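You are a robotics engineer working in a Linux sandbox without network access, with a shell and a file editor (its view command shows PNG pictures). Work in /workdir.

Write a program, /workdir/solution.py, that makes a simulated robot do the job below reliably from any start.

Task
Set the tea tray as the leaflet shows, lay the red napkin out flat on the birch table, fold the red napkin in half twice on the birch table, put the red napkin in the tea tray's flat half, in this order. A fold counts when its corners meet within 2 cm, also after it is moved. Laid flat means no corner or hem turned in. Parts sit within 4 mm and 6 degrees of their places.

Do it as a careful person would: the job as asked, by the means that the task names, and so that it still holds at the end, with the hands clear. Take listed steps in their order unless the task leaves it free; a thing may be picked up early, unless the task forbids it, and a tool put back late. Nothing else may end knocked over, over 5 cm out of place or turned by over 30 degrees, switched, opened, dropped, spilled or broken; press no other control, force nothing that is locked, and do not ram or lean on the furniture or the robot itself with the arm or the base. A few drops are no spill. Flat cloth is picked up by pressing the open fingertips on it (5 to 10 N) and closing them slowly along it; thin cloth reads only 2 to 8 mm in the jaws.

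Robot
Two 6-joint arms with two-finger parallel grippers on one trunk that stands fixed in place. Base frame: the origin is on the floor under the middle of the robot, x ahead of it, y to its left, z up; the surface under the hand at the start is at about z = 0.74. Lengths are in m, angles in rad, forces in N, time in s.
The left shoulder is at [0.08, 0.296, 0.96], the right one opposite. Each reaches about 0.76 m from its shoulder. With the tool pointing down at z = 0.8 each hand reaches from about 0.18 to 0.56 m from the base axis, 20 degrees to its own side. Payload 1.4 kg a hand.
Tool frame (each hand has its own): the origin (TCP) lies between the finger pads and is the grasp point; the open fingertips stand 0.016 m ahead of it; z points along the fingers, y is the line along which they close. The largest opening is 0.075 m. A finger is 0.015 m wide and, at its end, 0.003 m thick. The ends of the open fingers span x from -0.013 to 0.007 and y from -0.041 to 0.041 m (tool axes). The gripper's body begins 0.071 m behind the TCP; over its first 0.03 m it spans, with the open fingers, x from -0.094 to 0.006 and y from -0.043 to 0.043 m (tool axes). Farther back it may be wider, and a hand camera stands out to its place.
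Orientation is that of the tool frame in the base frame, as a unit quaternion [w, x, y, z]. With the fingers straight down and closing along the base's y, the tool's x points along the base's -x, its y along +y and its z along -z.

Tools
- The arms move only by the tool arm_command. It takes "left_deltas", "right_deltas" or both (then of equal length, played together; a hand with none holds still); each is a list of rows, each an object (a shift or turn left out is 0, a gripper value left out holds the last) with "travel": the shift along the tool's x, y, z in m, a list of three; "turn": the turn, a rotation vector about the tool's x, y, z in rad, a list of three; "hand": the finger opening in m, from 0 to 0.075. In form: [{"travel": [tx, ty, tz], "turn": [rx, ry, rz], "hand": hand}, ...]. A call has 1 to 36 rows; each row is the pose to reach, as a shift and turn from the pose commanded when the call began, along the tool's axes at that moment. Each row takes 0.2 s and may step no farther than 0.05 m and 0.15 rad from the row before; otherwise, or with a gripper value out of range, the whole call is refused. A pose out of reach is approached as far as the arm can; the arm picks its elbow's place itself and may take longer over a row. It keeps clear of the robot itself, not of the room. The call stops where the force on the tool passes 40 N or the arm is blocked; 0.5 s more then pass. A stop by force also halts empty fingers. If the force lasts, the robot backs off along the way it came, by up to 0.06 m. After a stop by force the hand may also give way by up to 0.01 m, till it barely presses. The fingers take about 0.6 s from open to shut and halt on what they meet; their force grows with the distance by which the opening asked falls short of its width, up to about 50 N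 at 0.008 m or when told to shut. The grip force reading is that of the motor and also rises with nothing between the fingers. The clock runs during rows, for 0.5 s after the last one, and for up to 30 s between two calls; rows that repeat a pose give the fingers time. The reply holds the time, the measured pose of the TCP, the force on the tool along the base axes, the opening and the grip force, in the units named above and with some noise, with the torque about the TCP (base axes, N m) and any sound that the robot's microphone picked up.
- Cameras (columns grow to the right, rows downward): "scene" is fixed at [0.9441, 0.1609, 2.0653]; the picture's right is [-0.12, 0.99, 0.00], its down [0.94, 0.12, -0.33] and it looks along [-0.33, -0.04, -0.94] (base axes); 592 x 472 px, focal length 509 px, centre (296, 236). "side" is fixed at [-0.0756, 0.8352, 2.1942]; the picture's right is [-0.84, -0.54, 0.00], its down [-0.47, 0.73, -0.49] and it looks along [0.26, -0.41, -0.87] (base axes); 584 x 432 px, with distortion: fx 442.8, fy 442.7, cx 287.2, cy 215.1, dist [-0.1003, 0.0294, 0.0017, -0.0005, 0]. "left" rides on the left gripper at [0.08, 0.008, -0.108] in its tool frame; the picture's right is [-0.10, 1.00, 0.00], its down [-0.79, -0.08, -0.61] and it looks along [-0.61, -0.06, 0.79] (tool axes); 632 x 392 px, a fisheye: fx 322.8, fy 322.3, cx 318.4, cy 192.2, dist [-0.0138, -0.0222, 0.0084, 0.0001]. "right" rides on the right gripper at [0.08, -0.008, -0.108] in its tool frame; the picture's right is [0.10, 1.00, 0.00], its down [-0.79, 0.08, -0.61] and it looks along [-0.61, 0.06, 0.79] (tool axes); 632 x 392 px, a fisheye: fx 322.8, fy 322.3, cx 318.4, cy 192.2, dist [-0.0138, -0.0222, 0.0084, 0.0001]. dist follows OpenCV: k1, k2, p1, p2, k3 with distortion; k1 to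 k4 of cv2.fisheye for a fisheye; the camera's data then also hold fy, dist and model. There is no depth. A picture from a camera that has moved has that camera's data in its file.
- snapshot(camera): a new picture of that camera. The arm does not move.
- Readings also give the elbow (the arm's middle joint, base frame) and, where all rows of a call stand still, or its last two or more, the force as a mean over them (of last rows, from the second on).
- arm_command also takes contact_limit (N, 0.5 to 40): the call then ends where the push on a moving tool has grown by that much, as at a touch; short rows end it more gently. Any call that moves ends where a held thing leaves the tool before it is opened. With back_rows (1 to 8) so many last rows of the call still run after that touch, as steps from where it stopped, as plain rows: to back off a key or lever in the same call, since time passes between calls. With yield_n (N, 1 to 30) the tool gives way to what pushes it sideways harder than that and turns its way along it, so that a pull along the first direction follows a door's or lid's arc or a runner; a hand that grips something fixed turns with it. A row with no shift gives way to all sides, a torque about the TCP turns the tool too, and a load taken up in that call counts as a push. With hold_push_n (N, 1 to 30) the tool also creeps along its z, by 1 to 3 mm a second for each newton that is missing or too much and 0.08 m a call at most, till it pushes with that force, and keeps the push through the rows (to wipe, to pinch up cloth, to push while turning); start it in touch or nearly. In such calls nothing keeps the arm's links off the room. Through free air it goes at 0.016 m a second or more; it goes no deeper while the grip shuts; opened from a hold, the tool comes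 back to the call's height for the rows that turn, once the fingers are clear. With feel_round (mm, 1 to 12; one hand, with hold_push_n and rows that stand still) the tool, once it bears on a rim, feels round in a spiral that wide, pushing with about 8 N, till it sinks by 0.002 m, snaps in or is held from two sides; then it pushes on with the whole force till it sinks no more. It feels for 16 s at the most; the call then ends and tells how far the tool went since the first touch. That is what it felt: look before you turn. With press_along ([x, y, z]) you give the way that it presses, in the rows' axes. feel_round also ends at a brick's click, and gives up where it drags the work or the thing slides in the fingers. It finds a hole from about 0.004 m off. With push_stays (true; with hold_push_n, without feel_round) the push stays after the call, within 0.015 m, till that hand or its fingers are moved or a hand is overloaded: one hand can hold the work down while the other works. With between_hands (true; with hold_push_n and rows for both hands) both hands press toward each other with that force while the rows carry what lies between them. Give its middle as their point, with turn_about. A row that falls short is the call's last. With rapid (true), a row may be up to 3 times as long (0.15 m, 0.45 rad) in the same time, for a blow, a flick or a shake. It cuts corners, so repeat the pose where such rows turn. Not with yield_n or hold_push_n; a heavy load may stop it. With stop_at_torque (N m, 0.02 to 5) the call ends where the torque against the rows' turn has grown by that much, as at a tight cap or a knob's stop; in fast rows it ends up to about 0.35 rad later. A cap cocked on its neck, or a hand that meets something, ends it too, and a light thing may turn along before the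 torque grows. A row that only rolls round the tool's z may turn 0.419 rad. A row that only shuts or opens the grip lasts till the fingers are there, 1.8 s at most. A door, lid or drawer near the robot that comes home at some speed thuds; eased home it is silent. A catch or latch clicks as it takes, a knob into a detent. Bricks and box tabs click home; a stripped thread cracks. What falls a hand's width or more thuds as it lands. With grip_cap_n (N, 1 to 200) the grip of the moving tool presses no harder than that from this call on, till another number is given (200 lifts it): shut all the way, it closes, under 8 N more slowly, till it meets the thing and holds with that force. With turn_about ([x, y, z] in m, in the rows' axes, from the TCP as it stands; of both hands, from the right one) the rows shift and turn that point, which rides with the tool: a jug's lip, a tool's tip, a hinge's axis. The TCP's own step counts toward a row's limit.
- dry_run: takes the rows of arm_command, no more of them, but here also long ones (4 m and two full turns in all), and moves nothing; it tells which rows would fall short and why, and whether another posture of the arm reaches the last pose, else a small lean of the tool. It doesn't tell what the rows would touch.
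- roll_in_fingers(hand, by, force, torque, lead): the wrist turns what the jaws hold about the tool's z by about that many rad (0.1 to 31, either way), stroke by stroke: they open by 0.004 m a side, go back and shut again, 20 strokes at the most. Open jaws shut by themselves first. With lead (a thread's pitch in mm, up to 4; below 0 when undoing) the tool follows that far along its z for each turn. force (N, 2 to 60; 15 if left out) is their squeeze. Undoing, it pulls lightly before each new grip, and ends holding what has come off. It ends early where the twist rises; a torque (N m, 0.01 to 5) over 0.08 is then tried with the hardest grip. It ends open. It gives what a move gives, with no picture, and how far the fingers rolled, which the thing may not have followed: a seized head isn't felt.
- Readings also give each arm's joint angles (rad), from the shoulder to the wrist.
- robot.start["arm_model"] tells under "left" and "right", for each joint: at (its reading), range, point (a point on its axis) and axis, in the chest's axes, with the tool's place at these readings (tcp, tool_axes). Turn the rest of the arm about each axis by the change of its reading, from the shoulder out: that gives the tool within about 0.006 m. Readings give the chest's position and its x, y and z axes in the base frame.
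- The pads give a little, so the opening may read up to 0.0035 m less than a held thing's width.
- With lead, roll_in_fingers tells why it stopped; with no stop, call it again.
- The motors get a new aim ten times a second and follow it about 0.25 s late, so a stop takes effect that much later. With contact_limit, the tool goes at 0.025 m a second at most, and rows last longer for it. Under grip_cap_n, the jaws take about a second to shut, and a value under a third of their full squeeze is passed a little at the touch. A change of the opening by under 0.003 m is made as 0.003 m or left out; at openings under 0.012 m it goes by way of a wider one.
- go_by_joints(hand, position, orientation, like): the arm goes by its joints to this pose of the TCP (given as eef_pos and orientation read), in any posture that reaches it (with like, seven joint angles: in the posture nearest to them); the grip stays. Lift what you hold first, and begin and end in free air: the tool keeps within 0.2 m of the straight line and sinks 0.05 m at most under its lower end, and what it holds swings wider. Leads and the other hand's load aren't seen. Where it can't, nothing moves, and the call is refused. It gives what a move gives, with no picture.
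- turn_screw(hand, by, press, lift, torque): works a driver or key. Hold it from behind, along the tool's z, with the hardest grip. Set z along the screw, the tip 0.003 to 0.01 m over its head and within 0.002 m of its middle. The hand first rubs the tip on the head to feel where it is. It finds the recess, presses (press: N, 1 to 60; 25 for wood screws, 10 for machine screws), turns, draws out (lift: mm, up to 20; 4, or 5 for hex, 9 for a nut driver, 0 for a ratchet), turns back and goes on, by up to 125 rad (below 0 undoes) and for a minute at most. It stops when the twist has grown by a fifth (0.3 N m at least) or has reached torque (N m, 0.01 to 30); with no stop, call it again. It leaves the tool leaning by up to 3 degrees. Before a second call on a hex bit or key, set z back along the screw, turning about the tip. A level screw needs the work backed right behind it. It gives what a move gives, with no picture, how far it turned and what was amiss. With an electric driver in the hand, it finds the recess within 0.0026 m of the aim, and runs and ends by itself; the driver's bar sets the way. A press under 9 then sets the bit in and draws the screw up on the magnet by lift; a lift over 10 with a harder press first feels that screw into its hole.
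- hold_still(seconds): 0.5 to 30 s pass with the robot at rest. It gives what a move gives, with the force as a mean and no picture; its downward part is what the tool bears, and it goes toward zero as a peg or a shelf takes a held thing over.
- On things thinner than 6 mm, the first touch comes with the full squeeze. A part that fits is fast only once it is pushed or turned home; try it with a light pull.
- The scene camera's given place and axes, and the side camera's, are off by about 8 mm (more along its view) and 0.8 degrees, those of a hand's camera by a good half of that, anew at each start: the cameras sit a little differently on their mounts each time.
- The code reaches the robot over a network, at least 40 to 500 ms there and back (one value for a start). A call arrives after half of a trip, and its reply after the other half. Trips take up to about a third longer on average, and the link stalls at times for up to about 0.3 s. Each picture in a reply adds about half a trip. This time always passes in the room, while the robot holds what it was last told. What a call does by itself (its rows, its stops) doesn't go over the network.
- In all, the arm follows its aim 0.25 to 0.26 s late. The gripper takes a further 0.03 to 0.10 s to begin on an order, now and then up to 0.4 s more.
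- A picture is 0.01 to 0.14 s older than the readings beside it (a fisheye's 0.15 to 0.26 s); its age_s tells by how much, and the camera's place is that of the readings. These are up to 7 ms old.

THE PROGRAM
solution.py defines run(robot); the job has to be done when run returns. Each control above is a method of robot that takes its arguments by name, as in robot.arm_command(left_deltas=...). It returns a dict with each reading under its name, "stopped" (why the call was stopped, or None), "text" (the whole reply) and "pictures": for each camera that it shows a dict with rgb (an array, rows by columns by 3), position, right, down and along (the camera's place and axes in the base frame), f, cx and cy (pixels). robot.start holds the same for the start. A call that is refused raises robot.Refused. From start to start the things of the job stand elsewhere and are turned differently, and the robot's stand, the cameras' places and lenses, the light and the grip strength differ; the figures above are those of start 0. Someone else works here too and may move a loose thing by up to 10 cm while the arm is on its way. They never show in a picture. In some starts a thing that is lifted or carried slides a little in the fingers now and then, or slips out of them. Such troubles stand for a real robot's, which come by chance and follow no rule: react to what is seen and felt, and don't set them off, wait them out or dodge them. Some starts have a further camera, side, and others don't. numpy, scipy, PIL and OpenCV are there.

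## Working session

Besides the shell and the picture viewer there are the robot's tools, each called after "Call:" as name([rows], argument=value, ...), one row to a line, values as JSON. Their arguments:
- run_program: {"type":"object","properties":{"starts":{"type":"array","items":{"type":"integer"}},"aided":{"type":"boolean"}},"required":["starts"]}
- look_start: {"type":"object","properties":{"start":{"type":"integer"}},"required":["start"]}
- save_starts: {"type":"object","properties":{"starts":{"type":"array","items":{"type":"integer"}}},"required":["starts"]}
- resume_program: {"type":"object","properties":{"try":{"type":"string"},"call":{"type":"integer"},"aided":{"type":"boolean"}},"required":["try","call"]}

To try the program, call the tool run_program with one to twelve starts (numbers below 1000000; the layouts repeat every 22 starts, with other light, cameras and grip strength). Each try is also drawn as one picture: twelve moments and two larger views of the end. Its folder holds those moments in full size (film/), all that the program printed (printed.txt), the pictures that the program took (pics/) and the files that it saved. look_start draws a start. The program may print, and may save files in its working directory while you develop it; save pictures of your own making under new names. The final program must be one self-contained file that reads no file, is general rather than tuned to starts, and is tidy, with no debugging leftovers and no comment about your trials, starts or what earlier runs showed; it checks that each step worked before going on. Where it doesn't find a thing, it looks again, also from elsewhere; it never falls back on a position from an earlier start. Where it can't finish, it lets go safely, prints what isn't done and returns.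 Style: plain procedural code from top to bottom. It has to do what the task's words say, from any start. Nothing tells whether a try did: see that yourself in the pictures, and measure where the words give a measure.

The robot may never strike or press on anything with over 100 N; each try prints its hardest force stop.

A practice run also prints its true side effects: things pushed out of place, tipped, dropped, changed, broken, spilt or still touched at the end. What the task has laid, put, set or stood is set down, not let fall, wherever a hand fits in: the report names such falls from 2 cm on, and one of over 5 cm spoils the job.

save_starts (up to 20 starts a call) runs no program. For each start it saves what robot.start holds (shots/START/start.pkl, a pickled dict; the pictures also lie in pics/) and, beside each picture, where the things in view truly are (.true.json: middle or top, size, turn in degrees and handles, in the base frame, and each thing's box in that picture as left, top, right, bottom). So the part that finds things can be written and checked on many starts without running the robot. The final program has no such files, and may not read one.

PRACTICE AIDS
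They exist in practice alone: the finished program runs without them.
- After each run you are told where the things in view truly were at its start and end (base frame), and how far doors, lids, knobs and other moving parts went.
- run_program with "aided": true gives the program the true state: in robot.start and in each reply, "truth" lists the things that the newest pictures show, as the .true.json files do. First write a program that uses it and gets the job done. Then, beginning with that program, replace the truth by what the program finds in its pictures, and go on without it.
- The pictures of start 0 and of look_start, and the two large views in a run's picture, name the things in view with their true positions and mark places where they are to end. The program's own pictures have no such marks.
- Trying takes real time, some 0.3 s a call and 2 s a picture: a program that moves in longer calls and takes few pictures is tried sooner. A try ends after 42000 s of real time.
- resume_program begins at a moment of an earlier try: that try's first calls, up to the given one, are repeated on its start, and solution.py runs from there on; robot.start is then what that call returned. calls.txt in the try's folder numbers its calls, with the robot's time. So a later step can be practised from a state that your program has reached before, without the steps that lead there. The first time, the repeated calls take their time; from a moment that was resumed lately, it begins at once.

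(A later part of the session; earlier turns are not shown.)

```bash
cd /workdir; cmp solution.py final_v1.py && echo same; wc -l src/*.py solution.py; cat src/h_fold.py
```

```text
same
   289 src/a_base.py
   273 src/b_vision.py
   251 src/c_room.py
   787 src/d_parts.py
   157 src/e_cloth.py
   428 src/f_hands.py
   312 src/g_lay.py
   345 src/h_fold.py
   128 src/z_run.py
  2915 solution.py
  5885 total


# ---------------------------------------------------------------- folding

BITE = 0.018                               # a pleat reaches this far up between the fingers
HANG = SIDE / 2 - BITE                     # how far the hems hang below the fingertips
HEM_INSET = 0.011                          # a fold's crease is pinched this far from its end
RIDGE = 0.061                              # for the second fold, the first crease's middle is lifted this high
DRAG = 0.023                               # and drawn this far away from the hems;
RIDGE_INSET = 0.039                        # the ridge is taken this far from them,
RIDGE_OPENING = 0.068                      # from this opening,
RIDGE_SLOPE = 18 * DEG                     # where it falls by this much
RIDGE_BITE = 0.038                         # and reaches this far up between the fingers
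TWO_LAYERS = 0.0017                        # a pleat of two layers reads thicker than this,
TWO_PLEATS = 0.0029                        # two such pleats side by side thicker than this,
WHOLE_RIDGE = 0.0023                       # their ridge thicker than this,
JAMMED = 0.005                             # and one whose top stands crosswise in the fingers thicker than this
SPREAD = 0.006                             # the hands part by this much to keep the ridge taut


def lifted_to(far, early=0):
    """Steps that lift cloth by its crease and carry it to `far` from where it is to end; it has come the share `early`
    of that way as it leaves the table."""
    shares, rises = (0, early, 0.25, 0.5, 0.75, 1), (0.4, 0.8, 1, 1, 1, 1)
    return [(share, share * far, rise * (HANG + 0.035)) for share, rise in zip(shares, rises)]


def first_fold_places(w):
    """Ways to lay the first fold: the crease is drawn toward the robot's left, and some way on so that no hem stays
    rolled under. Each is (worth, the crease's middle, the direction across it, steps)."""
    descent = np.array([(1, 1, 1), (1, 0.76, 0.84), (1, 0.5, 0.58), (1, 0.25, 0.28), (1, 0.09, 0.06), (1, 0, 0)])
    places = []
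    for ahead, aside, across in grid((0.08, 0.02), (0.09, 0.03), (15 * DEG, 15 * DEG)) + (0.16, -0.25, -60 * DEG):
        middle = table_spot(w, ahead, aside)
        things, edges = free_room(w, rim_of(middle + 0.04 * toward(across), across, (SIDE / 4 + 0.04, SIDE / 2)))
        if things > 0.005 and edges > -0.07:
            line = {"left": middle - (SIDE / 4 - 0.011) * toward(across),
                    "right": middle + (SIDE / 4 - RIDGE_INSET) * toward(across)}
            _, _, marks, faults = ridge_grips(w, line)
            worth = 2.2 * np.max(np.where(marks > 0, marks, -1) - faults)
            worth += 0.5 * aside - 5 * max(0, 0.025 - things) - 3 * max(0, 0.01 - edges)
            places += [(worth + 6 * far, middle - (SIDE / 4 - BITE) * toward(across), across,
                        lifted_to(far) + list(descent * (1, far, HANG))) for far in (0.2, 0.24)]
    return places


def crease_frame(middle, across, level=0.0, tip_over=0.0):
    """The frame of a held crease: x across it, y along it to the left hand; `tip_over` points the fingers back."""
    return pose(np.r_[middle, TABLE_Z + level], rot(across * UP) @ rot((0, tip_over, 0)))


def frame_of(line):
    return crease_frame((line["left"] + line["right"]) / 2, bearing(line["left"] - line["right"]) - np.pi / 2)


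def ridge_grips(w, line):
    """Each hand's ways to take the second crease, leaning away from the other; the right one then swings to bring the
    ridge level. Returns the poses that take it, those that hold it (in its frame), and each pair's mark and fault."""
    reach, taking, holding, faults = np.linalg.norm(line["left"] - line["right"]) / 2, {}, {}, []
    for hand, side, shares, spread in (("left", 1, [0], 0), ("right", -1, [1, 0.5, 0], SPREAD)):
        ways = [(lean * DEG, share, flip) for lean in (20, 25, 30, 35, 40, 44, 48)
                for share in shares for flip in (1, -1)]
        before, holding[hand] = (np.array([fingertips((0, side * (reach + held * spread)), -side * flip * np.pi / 2,
                                                      flip * (lean - held * share * RIDGE_SLOPE), -TABLE_Z)
                                           for lean, share, flip in ways]) for held in (0, 1))
        taking[hand] = frame_of(line) @ before
        faults.append([0.5 * abs(lean - 40 * DEG) + shares[0] * (1 + 0.35 * (flip < 0)) - share
                       for lean, share, flip in ways])
    marks = [np.minimum.outer(*(pose_marks(w, hand, taking[hand]) for hand in HANDS)), apart_marks(w, taking),
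             apart_marks(w, {hand: frame_of(line) @ holding[hand] for hand in HANDS})]
    return taking, holding, np.min(marks, 0), np.add.outer(*faults)


def second_fold_ways(w, first):
    """Ways to carry the second crease from its `first` frame: it is drawn up over the table's near edge, which sweeps
    all four layers back. Each is a worth and the frames on the way."""
    ways, start = [], bearing(first[:2, 0])
    for ahead, aside, across in grid((0.03, 0.015), (0.06, 0.03), (15 * DEG, 15 * DEG)) + (0.15, -0.24, 15 * DEG):
        crease = table_spot(w, ahead, aside)
        things, edges = free_room(w, rim_of(crease - (SIDE / 4 - BITE) * toward(across), across, (SIDE / 4, SIDE / 4)))
        behind = min(0.045 + SIDE / 4 * np.sin(across), table_spot(w, 0, aside)[0] - PLATE[0] - 0.022)
        far = (ahead + behind) / np.cos(across)
        if things > 0.01 and behind > 0.02 + SIDE / 4 * np.sin(across):
            worth = 2 * aside - across - 10 * max(0, 0.005 - edges) - 5 * max(0, 0.04 - things)
            corner = crease + turned((0.01, 0.055), across)
            worth += np.clip(taking_mark(w, {"left": corner}, across + 135 * DEG), -1.5, 0.4)
            steps = lifted_to(far, 0.1) + [(1, far, HANG - 0.03), (1, far / 2 + 0.01, HANG / 2)]
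            steps += [(1, 0.02, 0.028), (1, 0, 0.008)]
            for hanging, lying in np.array([(10, 10), (25, 10), (40, 10), (25, 25), (40, 25), (-5, -5)]) * DEG:
                frames = [crease_frame(first[:2, 3] + share * (crease - first[:2, 3]) - back * toward(across),
                                       start + share * wrapped(across - start), up,
                                       share * lying + back / far * (hanging - lying)) for share, back, up in steps]
                ways.append((worth - 0.5 * abs(lying - 10 * DEG) - 0.2 * abs(hanging - lying), np.array(frames)))
    return sorted(ways, key=lambda way: -way[0])


def middle_line(middles, first, inset):
    """The hands' spots on the line from the middle of a side to the middle of the opposite one."""
    left, right = middles[first], middles[first - 2]
    along = unit(left - right)
    return {"left": left - inset[0] * along, "right": right + inset[1] * along}


def trail_of(route):
    """The direction in which cloth trails at the end of a route."""
    return unit(tip_of(route[-2])[:2] - tip_of(route[-1])[:2])


def lay_crease(w, routes, lag=0):
    """Lay a held crease down with both halves trailing, and let go."""
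    carry(w, routes, 0.1, lag)
    w["trail"] = trail_of(routes["left"])
    shot(w, "laid", HANDS)  #DBG
    let_down(w, HANDS)
    withdraw(w, HANDS, 0.015)


def plan_first_fold(w, middles):
    """The best way to fold the napkin by two hems' middles, twisting it only if need be: a mark and the routes."""
    places, best = first_fold_places(w), (0, None)
    for stiffness, first in product((12, 3), range(4)):
        spots = middle_line(middles, first, (HEM_INSET, HEM_INSET))
        along, fault = spots["left"] - spots["right"], int(stiffness < 12)
        closing, reach = bearing(along) - np.pi / 2, np.linalg.norm(along) / 2
        choices = [(worth - fault, crease_spots(middle, across, reach), {hand: across for hand in HANDS},
                    wrapped(across - closing), toward(across), tipped(across, 35 * DEG), steps)
                   for worth, middle, across, steps in places if worth - fault + 1 > best[0]]
        plan = plan_carry(w, spots, {hand: closing for hand in HANDS}, choices, (30, 30, stiffness, 2))
        best = max(best, plan, key=lambda plan: plan[0])
    return best


def make_handy(w, red, outline):
    """Slide and turn the flat napkin to where it is easiest to fold."""
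    middle, square = table_spot(w, SIDE / 2 + 0.012, MIDDLE + 0.045), toward(np.arange(4) * np.pi / 2) * SIDE / 2
    angle = max(w["places"]["table"][2] + np.array([0, 8, 14]) * DEG,
                key=lambda angle: plan_first_fold(w, middle + turned(square, angle))[0])
    shift_napkin(w, red, outline, middle, wrapped(angle - bearing(sides_of(four_corners(outline))[0]), np.pi / 2))


def first_fold(w, red, outline):
    """Fold the flat napkin by the middles of two opposite hems. True if it was lifted."""
    for _ in range(3):
        _, routes = plan_first_fold(w, side_middles(outline))
        print("  fold", round(_, 2), routes and describe(routes))  #DBG
        if routes:
            taken = take_cloth(w, red, routes, 8, smooth=True, eased=True)
            if taken:
                lay_crease(w, routes, 0.012)
            return taken
        make_handy(w, red, outline)
        red, outline = see_napkin(w)
        if not is_flat(outline, True):
            break
    return False


def see_folded(w):
    """The map of the folded napkin and its outline, with the corners that hang over the table's near edge filled in."""
    red, outline = see_napkin(w)
    seen = outline[table_coords(w, outline)[:, 0] > 0.006]
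    corners = four_corners(seen)
    corners = np.roll(corners, -table_coords(w, corners)[:, 0].argmin(), 0)
    ahead = table_coords(w, corners)[:, 0]
    if len(seen) < len(outline) and (ahead[0] < -0.008 or ahead[1::2].min() < 0.014):
        for index in np.flatnonzero(ahead[1::2] < 0.014) * 2 + 1:
            side = corners[index] - corners[2]
            corners[index] = (corners[2]
                              + unit(side) * max(np.linalg.norm(side), SIDE / (1 + (np.linalg.norm(side) < 0.2))))
        corners[0] = corners[1] + corners[3] - corners[2]
        whole = evenly_spaced(corners[[0, 1, 2, 3, 0]])
        points = np.vstack([seen, whole[table_coords(w, whole)[:, 0] <= 0.006]])
        outline = evenly_spaced(points[np.argsort(bearing(points - points.mean(0)))])
    return red, outline


def creased_side(w, outline):
    """Which side of the folded napkin is the crease that the hands last held."""
    middles = side_middles(outline)
    return np.argmin(unit(middles - middles.mean(0)) @ w["trail"])


def plan_second_fold(w, line, least=0):
    """The best way to take the second crease at the hands' spots and to lay it down: a mark and the routes.

    If there is none with marks over `least`, a tighter one is taken.
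    """
    (taking, holding, grip_marks, faults), best = ridge_grips(w, line), (-np.inf, None)
    for worth, frames in second_fold_ways(w, frame_of(line)):
        if worth + 0.5 <= best[0]:
            break
        poses = {hand: frames @ holding[hand][:, None] for hand in HANDS}
        poses["right"][:, :-2, 2, 3] -= RIDGE_BITE - BITE
        poses["right"][:, -2:, :2, 3] -= (RIDGE_BITE - BITE) * unit(frames[-1, :2, 0])
        marks = [pose_marks(w, hand, poses[hand].reshape(-1, 4, 4)).reshape(-1, len(frames)).min(1) for hand in HANDS]
        marks = np.minimum(np.minimum.outer(*marks), grip_marks)
        worths = worth + np.where(marks > least, np.minimum(marks, 0.5) + 3 * np.minimum(marks, 0), -np.inf) - faults
        for step in range(len(frames)):
            if worths.max() > best[0]:
                worths[apart_marks(w, {hand: poses[hand][:, step] for hand in HANDS}) < -0.25] = -np.inf
        if worths.max() > best[0]:
            picks = np.unravel_index(worths.argmax(), worths.shape)
            best = (worths.max(), {hand: [taking[hand][pick], *poses[hand][pick]] for hand, pick in zip(HANDS, picks)})
    return best if best[1] or least else plan_second_fold(w, line, -1)


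def regrip(w, hand, by):
    """Loosen the fingers round a standing pleat, move them along it and shut them again."""
    set_grip(w, hand, 0.014)
    move(w, hand, shifted(aim(w, hand), by), speed=0.03, rest=1)
    for _ in range(2):
        set_grip(w, hand, 0, 1)
    print("  regrip", opening(w, hand))  #DBG


def close_on_ridge(w, ridge):
    """Shut the right hand on the ridge. If its top stands crosswise and keeps the fingers apart, so that the inner
    layer would drop out, shut them again from a slant, which tips it over."""
    tip, outward = tip_of(ridge), bearing(w["trail"]) + np.pi / 2
    for slant in np.array([0, 20, 35, 10]) * DEG:
        if slant:
            set_grip(w, "right", 0.04, 4)
        frame = pose(tip + 0.015 * slant * UP, rot(tipped(outward, slant))) @ shifted(ridge, -tip)
        move(w, "right", frame, speed=0.03, rest=2)
        for width in (0.022, 0.01, 0, 0):
            play(w, {"right": [frame]}, {"right": width})
        shot(w, "took", ["right"])  #DBG
        if opening(w, "right") < JAMMED:
            return


def take_ridge(w, left, right):
    """Lift the crease with the left hand and close the right one on the ridge; if it doesn't hold both layers, draw the
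    ridge up farther and try again. `left` and `right` are the hands' poses on the flat cloth. True if it is held."""
    along = unit(tip_of(right) - tip_of(left))
    for more in (0, 0.012, 0.024):
        move(w, "left", shifted(left, (RIDGE + more / 3) * UP + (0.008 - DRAG - more) * along), speed=0.05, rest=2)
        shot(w, "ridge", ["right"])  #DBG
        ridge = shifted(right, 0.007 * UP - (0.008 + DRAG + more) * along)
        move(w, "right", shifted(ridge, 0.03 * UP + 0.01 * along), shifted(ridge, 0.004 * UP), speed=0.05)
        set_grip(w, "right", 0.045)
        settle(w, ["right"])
        close_on_ridge(w, ridge)
        if WHOLE_RIDGE < opening(w, "right") < JAMMED + 0.001:
            return True
        if not has_cloth(w, "right"):
            break
        set_grip(w, "right", RIDGE_OPENING, 4)
        move(w, "right", shifted(ridge, 0.04 * UP + 0.02 * along), speed=0.05)
    return False


def put_crease_back(w, pressed, along):
    """Lower the lifted crease, far enough from the hems for the cloth to lie flat, and spread its pleat again."""
    withdraw(w, ["right"])
    frame, width = pressed["left"]
    unpinch(w, {"left": (shifted(frame, ((tip_of(aim(w, "left")) - tip_of(frame)) @ along - 0.016) * along), width)})
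    withdraw(w, ["left"])


def second_fold(w, red, outline, inset, choosy):
    """Fold the halved napkin across. Fingers pressed on its open side would take up the top layer only, so the left
    hand takes a pleat in the middle of the crease, `inset` from it, and lifts it; the right one takes the ridge that
    this raises in both layers. If `choosy`, a double pleat is let go again.

    True if the left hand closed on nothing.
    """
    line = middle_line(side_middles(outline), creased_side(w, outline), (inset, RIDGE_INSET))
    _, routes = plan_second_fold(w, line)
    print("  fold", round(_, 2), routes and describe(routes))  #DBG
    targets = routes and hover(w, {hand: route[0] for hand, route in routes.items()}, red, PINCH, True)
    if not targets:
        return False
    left, right = (targets[hand] for hand in HANDS)
    along = unit(tip_of(right) - tip_of(left))
    move(w, "right", shifted(right, 0.06 * UP + 0.03 * along), speed=0.08, grip=RIDGE_OPENING)
    pressed = pinch(w, {"left": left}, 9)
    for _ in range(2):
        if has_cloth(w, "left") and opening(w, "left") < TWO_LAYERS:
            regrip(w, "left", -0.007 * along - 0.001 * UP)
            left = shifted(left, -0.007 * along)
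    missed = not has_cloth(w, "left")
    if missed or opening(w, "left") > TWO_PLEATS and choosy:
        unpinch(w, pressed)
        withdraw(w, HANDS)
        return missed
    if take_ridge(w, left, right):
        spare = apart(left, targets["left"])[0]
        routes["left"] = [shifted(own, spare * unit(tip_of(own) - tip_of(other)))
                          for own, other in zip(*routes.values())]
        lay_crease(w, routes)
    else:
        put_crease_back(w, pressed, along)
    return False


# ---------------------------------------------------------------- putting the napkin in the tray

CORNER_INSET = 0.013                       # the folded napkin is taken this far from its closed corner
INTO_TRAY = [(0, 0, 0.035), (0.3, 0.08, 0.07), (1, 0.27, 0.07),
             (1, 0.2, 0.07), (1, 0.1, 0.05), (1, 0.03, 0.02), (1, 0, 0)]


def tray_places(w, inward):
    """Ways to draw the folded napkin by its closed corner over the tray's near right corner into the flat half."""
    tray = w["places"]["tray"]
    trail, places = tray[2] - 135 * DEG, []
    for margin in (0.024, 0.031, 0.038, 0.044, 0.05, 0.056):
        corner = apply(on_table(tray), (TRAY_INSIDE[0] - margin, INSERT_EDGE - min(margin, 0.038), 0))[:2]
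        for tilt in np.array([0, 15, 23, 30, 36]) * DEG:
            places.append((-20 * margin - 0.3 * tilt, {"left": corner + CORNER_INSET * toward(trail)},
                           {"left": trail + np.pi / 2}, wrapped(trail - inward), toward(trail),
                           tipped(trail + np.pi / 2, tilt), INTO_TRAY))
    return places


def closed_corner(w, corners):
    """Which corner of the twice folded napkin is the middle of the cloth."""
    return np.argmin(unit(corners - corners.mean(0)) @ turned(w["trail"], np.pi / 4))


def plan_to_tray(w, corner, inward):
    """The best way to draw the napkin into the tray by a corner, taken askew only if need be: a mark and the route."""
    dislikes = 0.3 * (np.cos(TURNS) < 0) + 1.5 * np.maximum(LEANS * np.sign(np.cos(TURNS)) - 10 * DEG, 0)
    best = (-np.inf, None)
    for strictness, fault in ((8, 0), (2, 0.3), (0.5, 1.5)):
        if best[0] < 0.1 - fault:
            mark, routes = plan_carry(w, {"left": corner + CORNER_INSET * toward(inward)}, {"left": inward + np.pi / 2},
                                      tray_places(w, inward), (strictness, 0, 0.4 * strictness, 0.05),
                                      TRAY_FLOOR + 0.005, min(strictness / 2, 1) * dislikes)
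            best = max(best, (mark - fault, routes), key=lambda plan: plan[0])
    return best


def draw_into_tray(w, red, outline):
    """Squeeze the folded napkin's closed corner, which holds all four layers, and draw it into the tray."""
    corners = four_corners(outline)
    closed = closed_corner(w, corners)
    _, routes = plan_to_tray(w, corners[closed], bearing(corners[closed - 2] - corners[closed]))
    print("  to tray", round(_, 2), routes and describe(routes))  #DBG
    if routes and take_cloth(w, red, routes, 5, OPEN, True):
        shot(w, "taken", ["left"])  #DBG
        carry(w, routes, 0.08)
        shot(w, "laid", ["left"])  #DBG
        withdraw(w, ["left"], 0.035)
```

```bash
cd /workdir; cat src/g_lay.py; cat src/z_run.py
```

```text
# ---------------------------------------------------------------- laying the napkin flat

MIDDLE = -0.295                            # the napkin is worked on this far from the table's middle line
PATIENCE = 1600                            # after so many seconds of work on the napkin, laying it flat is given up
PATIENCE = 900  #DBG
LAYING = [(0.1, 0, 0.05), (0.4, 0.115, 0.16), (0.7, 0.23, 0.23), (1, 0.355, 0.255), (1, 0.275, 0.18), (1, 0.195, 0.1),
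          (1, 0.12, 0.06), (1, 0.057, 0.048), (1, 0, 0)]


def table_spot(w, ahead, aside):
    """A spot given by its distance from the table's near edge and from its middle line."""
    return apply(on_table(w["places"]["table"]), (ahead - TABLE[0], aside, 0))[:2]


def table_coords(w, spots):
    """The distances of spots from the table's near edge and from its middle line."""
    return turned(np.asarray(spots) - w["places"]["table"][:2], -w["places"]["table"][2]) + (TABLE[0], 0)


def rim_of(middle, angle, halves):
    """Points round a rectangle."""
    points = grid((1, 0.25), (1, 0.25))
    return middle + turned(points[np.abs(points).max(1) == 1] * halves, angle)


def free_room(w, spots):
    """How far some spots keep from the tray, the drying board and the leaflet; and from the table's edges."""
    tray, board, table = (turned(spots - w["places"][name][:2], -w["places"][name][2])
                          for name in ("tray", "board", "table"))
    things = [np.max(np.abs(tray) - TRAY, -1), np.max(np.abs(board) - BOARD, -1), np.max((0, -0.18) - table, -1)]
    return np.min(things), np.min(np.array(TABLE) - np.abs(table))


def crease_spots(middle, across, reach):
    """The hands' spots on a line: the left hand's to the left, as seen along the direction `across`."""
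    return {hand: middle + side * reach * toward(across + np.pi / 2) for hand, side in zip(HANDS, (1, -1))}


def taking_mark(w, spots, closing):
    """How well the hands can pinch the cloth at their spots, closing in a direction."""
    askew = {hand: (hand in spots) * (8 * wrapped(TURNS, np.pi) ** 2 + SLIDING) for hand in HANDS}
    which, _, marks = stances(w, spots, {hand: closing for hand in spots}, askew)
    return np.max(np.where(marks > 0, marks, -np.inf) - np.add.outer(*(askew[hand][which[hand]] for hand in HANDS)) / 2)


def tipped(trail, angle):
    """The rotation vector that tilts fingers which point down toward a direction."""
    return angle * np.cross(np.r_[toward(trail), 0], UP)


def plan_lay(w, spots, closings):
    """The best way to hang the napkin up by a spot for each hand, on two opposite hems, and to draw it over the table
    toward the near edge: a mark and the routes."""
    ahead = w["places"]["table"][2]
    turn = wrapped(ahead - bearing(spots[0] - spots[1]) + np.pi / 2)
    choices = [(-3 * abs(aside) - 0.3 * abs(tip_over),
                crease_spots(table_spot(w, -0.012, MIDDLE + aside), ahead, SIDE / 2 - 0.015),
                {hand: ahead for hand in HANDS}, turn, toward(ahead), tipped(ahead, tip_over), LAYING)
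               for aside, tip_over in grid((0.02, 0.02), (30 * DEG, 15 * DEG))]
    return plan_carry(w, dict(zip(HANDS, spots)), dict(zip(HANDS, closings)), choices, (4, 4, 1, 0.5), 0.032)


def lay_by_hem(w, red, routes):
    """Hang the napkin up and draw it down onto the table; and if enough of it lies there to hold the rest, on over the
    near edge, so that the end beyond the fingers falls open. False if it couldn't be taken."""
    if not take_cloth(w, red, routes, 7):
        return False
    along = unit(routes["left"][-1][:3, 3] - routes["right"][-1][:3, 3])
    slack = {hand: route[:1] + [shifted(step, -0.02 * side * along) for step in route[1:-1]]
             for (hand, route), side in zip(sorted(routes.items()), (1, -1))}
    held = carry(w, slack, 0.15, 0.014)
    rows = map_axes(w)[0] > table_spot(w, 0.13, MIDDLE)[0]
    lying = np.sum(red_map(w, take(w, w["fixed"][0]))[rows] > 0) * CELL ** 2 / SIDE
    print("  lying", held, round(lying * 1000))  #DBG
    share = np.clip((lying - 0.06) / 0.03, 0.15, 1) if held else 0.15
    ends = {hand: shifted(route[-1],
                          (aim(w, hand) - route[-2])[:3, 3] + (1 - share) * (route[-2] - route[-1])[:3, 3] * (1, 1, 0))
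            for hand, route in routes.items()}
    move_hands(w, {hand: [between(aim(w, hand), shifted(end, 0.025 * UP), 0.8), end] for hand, end in ends.items()},
               0.08, rest=2)
    shot(w, "laid", HANDS)  #DBG
    withdraw(w, HANDS, 0.03)
    return True


def full_square(outline):
    """The corners that the napkin would have if all of its outline that isn't turned in stayed where it is."""
    def corners_of(x):
        return x[:2] + np.array([(0, 0), (1, 0), (1, 1), (0, 1)]) @ toward(x[2:]) * SIDE

    def misfit(x):
        gaps = beyond(corners_of(x), outline) / 0.003
        return np.r_[np.where(gaps > 0, gaps / 2, np.tanh(gaps / 2)), (x[3] - x[2] - np.pi / 2) / DEG / 2]

    corners = four_corners(outline)
    starts = [np.r_[corner, angle, angle + np.pi / 2] for corner, side in zip(corners, bearing(sides_of(corners)))
              for angle in (side, side - 8 * DEG)]
    return corners_of(min((least_squares(misfit, start, max_nfev=30) for start in starts),
                          key=lambda found: found.cost).x)


def is_flat(outline, curled=False):
    """Whether an outline is that of the whole napkin: four full, straight hems that end in sharp corners, or in
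    `curled` ones, which stand up a little and so look blunt."""
    corners = four_corners(outline)
    sharp = corner_marks(outline)[0][(tips_of(outline)[:, None] + np.arange(-4, 5)) % len(outline)].max(1)
    return (max(cdist(corners, outline).min(1).max(), np.abs(beyond(corners, outline)).max()) < 0.0135 + 0.002 * curled
            and (curled or sharp.min() > 0.16) and np.linalg.norm(sides_of(corners), axis=1).min() > SIDE - 0.011)


def side_is_flat(outline, facing):
    """Whether the side of an outline that faces a direction is full and straight, with square corners."""
    corners = four_corners(outline)
    corners = np.roll(corners, -np.argmax((corners + sides_of(corners) / 2) @ toward(facing)), 0)
    sides, points = sides_of(corners), outline[beyond(corners[:2], outline) < 0.08]
    return (np.linalg.norm(sides[0]) > SIDE - 0.016 and cdist(corners[:2], outline).min(1).max() < 0.018
            and np.abs(beyond(corners, points)).max() < 0.016
            and np.abs(unit(sides[[1, 3]]) @ unit(sides[0])).max() < 0.2)


def near_side(w, outline):
    """The left and the right end of the side that is nearest to the robot."""
    points = full_square(outline) if area_of(outline) > 0.75 * SIDE ** 2 else outline
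    ahead, aside = table_coords(w, points).T
    return np.array([points[np.argmax(side * aside - 1.2 * ahead)] for side in (1, -1)])


def spread(w, red, outline):
    """Draw a heap out by the near corner on its roomier side."""
    marks, inward = corner_marks(outline)
    ahead, aside = table_coords(w, outline).T
    side = np.sign(MIDDLE - aside.mean())
    corner = max(likely_corners(outline), key=lambda index: marks[index] + 8 * (side * aside[index] - ahead[index]))
    path = [outline[corner] + 0.028 * toward(inward[corner]), table_spot(w, 0.075, MIDDLE - 0.025 + 0.17 * side)]
    slide(w, red, [{hand: path} for hand in HANDS])


def push_over_edge(w, red, outline, depth, back):
    """With a hand near each side, `depth` behind the near hem, stretch the napkin and slide that hem over the table's
    edge, where what is turned under falls open. With `back`, draw it up again."""
    ends, options = near_side(w, outline), []
    along = unit(ends[0] - ends[1])
    behind, aside = cross(outline - ends.mean(0), along), (outline - ends.mean(0)) @ along
    for depth in depth - np.array([0, 0.02, 0.04]):
        gaps = np.abs(behind - min(depth, 0.7 * behind.max()))
        sides = aside[gaps < gaps.min() + 0.004]
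        sides = np.array([sides.max() - 0.04, sides.min() + 0.04])
        stretch = np.clip(0.12 - (sides[0] - sides[1]) / 2, 0.005, 0.03)
        options.append({hand: [ends.mean(0) + side * along + depth * turned(along, -np.pi / 2)]
                        + [table_spot(w, ahead, MIDDLE + side + sign * stretch)
                           for ahead in [0.03] + back * [depth + 0.04]]
                        for hand, side, sign in zip(HANDS, sides, (1, -1))})
    return slide(w, red, options)


def draw_up(w, red, outline, dip):
    """Take the napkin near its far side, let `dip` of its length down over the table's edge, and draw it up again."""
    ahead, aside = table_coords(w, outline).T
    far = ahead[np.abs(aside - aside.mean()) < 0.045]
    far, corners = far[far > far.mean()].min(), four_corners(outline)
    askew = wrapped(bearing(sides_of(corners)[np.argmax((corners + sides_of(corners) / 2)[:, 0])]), np.pi / 2)
    askew *= area_of(outline) > 0.7 * SIDE ** 2
    paths = [[table_spot(w, far - inset, aside.mean()),
              table_spot(w, max(0.04, min(far, SIDE - dip if dip else far) - inset), aside.mean()),
              table_spot(w, min(SIDE + 0.03, far + 0.115) - inset, MIDDLE + 0.02)] for inset in (0.055, 0.08, 0.105)]
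    slide(w, red, [{"right": path} for path in paths], [np.pi / 2 + askew, np.pi / 2, np.pi / 2])


def lay_by_best_hem(w, red, outline, inset):
    """Lay the napkin by the likeliest hem on its near or its right side. False if none could be taken.

    The fingers take the hems on either side of it, clear of the corners, whose tips would stay bent.
    """
    hems = [hem for hem in likely_hems(outline) if (outline[hem[2]] - outline[hem[1]]) @ toward(-60 * DEG) > 0]
    best = (-np.inf, None)
    for mark, first, second in hems[:3] + [(0, *cdist(near_side(w, outline), outline).argmin(1))]:
        stretches = outline[(np.array([[first], [second]]) + np.outer((-1, 1), np.arange(12, 39))) % len(outline)]
        closings = bearing(stretches[:, -1] - stretches[:, 0])
        worth, routes = plan_lay(w, stretches.mean(1) + inset * toward(closings + (-np.pi / 2, np.pi / 2)), closings)
        print("  hem", round(mark, 2), np.round(table_coords(w, outline[[first, second]]), 2).tolist(), round(worth, 2), routes and describe(routes))  #DBG
        if worth > -1.2:
            best = max(best, (worth + 4 * min(mark, 0.55), routes), key=lambda plan: plan[0])
    return bool(best[1]) and lay_by_hem(w, red, best[1])


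def shift_napkin(w, red, outline, middle, turn):
    """Slide the napkin till its middle is at a spot, and turn it, with a hand on each side."""
    corners = four_corners(outline)
    centre, way = corners.mean(0), middle - corners.mean(0)
    side = np.argmax(sides_of(corners)[:, 1])
    along = sides_of(corners)[side] / 2 - 0.04 * unit(sides_of(corners)[side])
    lead = np.clip(cross(unit(along), way) / 0.15, -0.3, 0.3) * sides_of(corners)[(side + 1) % 4]
    slide(w, red, [{hand: [centre + spot, middle + turned(spot, turn)]
                    for hand, spot in zip(HANDS, (lead + share * along, lead - share * along))} for share in (1, 0.7)])


def turn_napkin(w, red, outline, sense):
    """Give the spread napkin a quarter turn, anticlockwise if `sense` is 1, in two slides with a hand on each side."""
    turn = sense * np.pi / 4
    for _ in range(2):
        centres = np.linspace(outline.mean(0), table_spot(w, 0.185, MIDDLE - 0.01), 3)
        radius = cdist(centres[:1], outline).min() - 0.028
        angles = np.pi / 2 + np.array([-0.5, 0, 0.5]) * turn
        slide(w, red, [{hand: centres + side * share * radius * toward(angles + lead)
                        for hand, side in zip(HANDS, (1, -1))} for share in (1, 0.75) for lead in (0, 20 * DEG)])
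        red, outline = see_napkin(w)
        shot(w, "turn", w["fixed"][:1])  #DBG
        askew = w["places"]["table"][2] - bearing(sides_of(full_square(outline))[0])
        turn = sense * min(sense * askew % (np.pi / 2), 60 * DEG)


def needed_turn(outline):
    """1 if a spread napkin is turned in only at its far left corner or its left side, -1 if at the right, else 0."""
    corners, area = four_corners(outline), area_of(outline) / SIDE ** 2
    (ahead, aside), missing = (corners - corners.mean(0)).T, cdist(corners, outline).min(1)
    blunt = np.argmax(missing * (ahead > 0))
    if missing[blunt] > 0.0135 and area > 0.92:
        return np.sign(aside[blunt])
    right, far, left = (int(side_is_flat(outline, facing * np.pi / 2)) for facing in (-1, 0, 1))
    return (right - left) * (area > 0.7 and not far)


def shake_out(w, red, spot):
    """Lift the napkin by its top layer at a spot, so that its folds fall open, and draw it down. True if it was."""
    trails = w["places"]["table"][2] + np.array([-45, 45]) * DEG
    ends = [table_spot(w, 0.09, MIDDLE - 0.15 * np.sin(trail)) for trail in trails]
    steps = [(0.1, 0, 0.05), (0.5, 0.12, 0.2), (1, 0.24, 0.3), (1, 0.12, 0.15), (1, 0, 0)]
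    choices = {hand: [(0, {hand: end}, {hand: 0}, 0, toward(trail), 0 * UP, steps) for end, trail in zip(ends, trails)]
               for hand in HANDS}
    plans = [plan_carry(w, {hand: spot}, {hand: 0}, choices[hand], (0, 0, 0.3, 0.05), 0.015) for hand in HANDS]
    _, routes = max(plans, key=lambda plan: plan[0])
    print("  shake", round(_, 2), routes and describe(routes))  #DBG
    if not routes or not take_cloth(w, red, routes, 6):
        return False
    carry(w, routes, 0.15)
    withdraw(w, list(routes), 0.03)
    return True


def stroke_corner(w, red, outline):
    """Press the fingertips on the cloth behind its bluntest corner: one holds it, the other strokes the corner down."""
    corners = full_square(outline)
    blunt = cdist(corners, outline).min(1).argmax()
    inward = bearing(corners[blunt - 2] - corners[blunt])
    spots = corners[blunt] + np.outer((0.05, 0.01), toward(inward))
    mark, routes = max((plan_slide(w, {hand: spots}, [inward] * 2) for hand in HANDS), key=lambda plan: plan[0])
    print("  stroke", round(mark, 2), describe(routes), np.round(cdist(corners, outline).min(1) * 1000), table_coords(w, corners[blunt]))  #DBG
    hand, = routes
    targets = mark > -0.3 and hover(w, {hand: routes[hand][0]}, red, STROKE, True)
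    if targets:
        press(w, targets, 4)
        tip, tilt, widths = tip_of(aim(w, hand)), pose(turn=rot(tipped(inward, -3.5 * DEG))), np.linspace(0, 0.056, 11)
        shot(w, "stroke", [hand])  #DBG
        poses = near_poses(shifted(aim(w, hand), -tip), np.outer(-0.008 - 0.55 * widths, np.r_[toward(inward), 0]))
        play(w, {hand: pose(tip) @ tilt @ poses}, {hand: STROKE + widths})
        shot(w, "stroke", [hand])  #DBG
        withdraw(w, [hand])
        shot(w, "stroke", [hand])  #DBG


def after_last(done, action):
    return done[len(done) - done[::-1].index(action):] if action in done else done


def lay_flat(w):
    """Lay the napkin out till it is flat. Returns its map and its outline."""
    done = []
    for _ in range(36):
        red, outline = see_napkin(w)
        area = area_of(outline) / SIDE ** 2
        since = after_last(done, "lay")
        overhangs = table_coords(w, outline)[:, 0].min() < 0.004
        far_side_flat = area > 0.55 and side_is_flat(outline, 0)
        sense, doubled = needed_turn(outline), area < 0.84 and not overhangs
        turns_allowed = 2 if area > 0.92 else done.count("lay") > 1 or sense < 0 and "lay" not in done
        shot(w, "flat", w["fixed"][:1]); checkpoint(w, "flat%d" % _); corners = four_corners(outline)  #DBG
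        print("FLAT", done[-1:], round(area, 3), np.round(np.linalg.norm(sides_of(corners), axis=1) * 1000), np.round(cdist(corners, outline).min(1) * 1000), round(np.abs(beyond(corners, outline)).max() * 1000), "far flat", far_side_flat)  #DBG
        if not overhangs and is_flat(outline, done.count("dip") > 1 and since.count("stroke") > 1):
            return red, outline
        if w["reading"]["t"] > w.setdefault("deadline", w["reading"]["t"] + PATIENCE):
            break
        if not overhangs and is_flat(outline, True) and since.count("stroke") < 2:
            stroke_corner(w, red, outline)
            done.append("stroke")
        elif done[-1:] == ["push"] or far_side_flat and (done[-1:] == ["lay"] or doubled and since.count("dip") < 3):
            draw_up(w, red, outline, 0.12 + 0.025 * ("dip" in since) + 0.035 * doubled)
            done.append("dip")
        elif overhangs and done[-1:] != ["spread"] and done[-3:] != ["draw"] * 3:
            draw_up(w, red, outline, 0)
            done.append("draw")
        elif area < 0.42 and "spread" not in since[-2:]:
            spread(w, red, outline)
            done.append("spread")
        elif sense and since.count("turn") < turns_allowed:
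            turn_napkin(w, red, outline, sense)
            done.append("turn")
        elif far_side_flat and not doubled and since.count("push") < 2 + since.count("turn"):
            push_over_edge(w, red, outline, 0.085, False)
            done.append("push")
        elif area > 0.6 and after_last(done, "turn").count("lay") + after_last(done, "turn").count("miss") > 2:
            turn_napkin(w, red, outline, 1)
            done.append("turn")
        elif done[-1:] in (["comb"], ["draw"], ["dip"]):
            laid = lay_by_best_hem(w, red, outline, 0.015 + 0.006 * ("miss" in since))
            done.append("lay" if laid else "miss")
        else:
            if not push_over_edge(w, red, outline, 0.12, True):
                spread(w, red, outline)
            done.append("comb")
    raise RuntimeError("the napkin could not be laid flat")


# ---------------------------------------------------------------- the job

STEPS = ("set the tea tray", "lay the napkin flat", "fold it in half", "fold it in half again", "put it in the tray")


def is_folded(outline, folds, short, long, bent):
    """Whether an outline is that of the napkin after so many folds: four sides, none too `short`, `long` or `bent`."""
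    corners = four_corners(outline)
    spare = np.sort(np.linalg.norm(sides_of(corners), axis=1)) - np.array([0.5, 0.5, 1 / folds, 1 / folds]) * SIDE
    return -short < spare.min() and spare.max() < long and np.abs(beyond(corners, outline)).max() < bent


def is_in_tray(w, outline):
    ahead, aside = turned(outline - w["places"]["tray"][:2], -w["places"]["tray"][2]).T
    return max(np.abs(ahead).max() - TRAY_INSIDE[0], aside.max() - INSERT_EDGE, -aside.min() - TRAY_INSIDE[1]) < 0.012


def open_again(w, red, outline):
    """Undo folds that came out badly, by the top layer near a corner on the side away from the last crease."""
    for inset in (0.045, 0.06, 0.075, 0.09):
        middle = outline.mean(0)
        corner = outline[np.argmax(outline @ turned(w["trail"], np.pi / 4))]
        if area_of(outline) > 0.65 * SIDE ** 2 or shake_out(w, red, corner + inset * unit(middle - corner)):
            return
        red, outline = see_folded(w)


def fold_once(w):
    """Lay the napkin flat and fold it in half. Returns its map and its outline."""
    for leeway in np.linspace(1, 2, 5):
        w["steps done"] = 1
        red, outline = lay_flat(w)
        w["steps done"] = 2
        if first_fold(w, red, outline):
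            red, outline = see_folded(w)
            tell(w, "fold1", outline)  #DBG
            if is_folded(outline, 1, 0.028 * leeway, 0.02 * leeway, 0.0115 * leeway):
                w["steps done"] = 3
                return red, outline
            print("BAD first fold")  #DBG
            open_again(w, red, outline)
    raise RuntimeError("the napkin could not be folded in half")


def fold_again(w, red, outline):
    """Fold the halved napkin across. Returns its map and its outline."""
    inset = HEM_INSET
    for tries in range(5):
        inset += 0.004 * second_fold(w, red, outline, inset, tries < 2)
        red, outline = see_folded(w)
        tell(w, "fold2", outline)  #DBG
        if not is_folded(outline, 1, 0.04, 0.02, 0.02):
            break
    return red, outline


def fold_twice(w):
    """Lay the napkin flat and fold it in half twice."""
    for last in (False, False, True):
        red, outline = fold_again(w, *fold_once(w))
        if is_folded(outline, 2, 0.025, 0.02, 0.016):
            w["steps done"] = 4
            return
        print("BAD second fold")  #DBG
        if not last:
            open_again(w, red, outline)
    raise RuntimeError("the napkin could not be folded a second time")


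def check_tray(w):
    """Look at the tray again, and at the uppermost parts in it."""
    place, share = search_tray(take(w, w["fixed"][0]), w["places"]["tray"])
    print("  tray", place - w["places"]["tray"], share)  #DBG
    if share > 0.5 and np.linalg.norm(place - w["places"]["tray"]) > 0.015:
        move_tray(w, place)
    covered = [part.get("on") for part in PARTS.values()]
    doubtful = [name for name in PARTS if name not in covered]
    for target in calibration_poses(w)["left"][4:]:
        if doubtful and travel(w, "left", target):
            view, parts = look(w, "left"), w["parts"]
            doubtful = [name for name in doubtful if not see_seated(dict(w, parts=dict(parts)), view, name)]
    park(w)
    if doubtful:
        print("Not done: the " + " and the ".join(doubtful) + " no longer seem to sit right in the tray.")


def put_in_tray(w):
    red, outline = see_folded(w)
    for _ in range(4):
        draw_into_tray(w, red, outline)
        red, outline = see_folded(w)
        tell(w, "tray", outline)  #DBG
        if not is_folded(outline, 2, 0.06, 0.04, 0.03):
            raise RuntimeError("the napkin came unfolded on its way to the tray")
        if is_in_tray(w, outline):
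            return
    raise RuntimeError("the napkin could not be brought into the tray's flat half")


def empty_hands(w):
    """Set down whatever the hands hold, and take them out of the way."""
    settle(w)
    for hand in HANDS:
        if hand in w["held"]:
            put_aside(w, hand)
        elif has_cloth(w, hand):
            here = aim(w, hand)
            move(w, hand, shifted(here, (TABLE_Z + 0.02 - tip_of(here)[2]) * UP), speed=0.05, contact_limit=8)
            withdraw(w, [hand])
    park(w)


def run(robot):
    w = make_world(robot)
    try:
        set_tray(w, calibrate(w))
        fold_twice(w)
        check_tray(w)
        put_in_tray(w)
    except Exception as trouble:
        traceback.print_exc(file=sys.stdout)  #DBG
        print(f"Stopped: {trouble}. Not done: {', '.join(STEPS[w['steps done']:])}.")
        try:
            empty_hands(w)
        except robot.Refused as refusal:
            print(f"The hands could not be taken out of the way: {refusal}")
```

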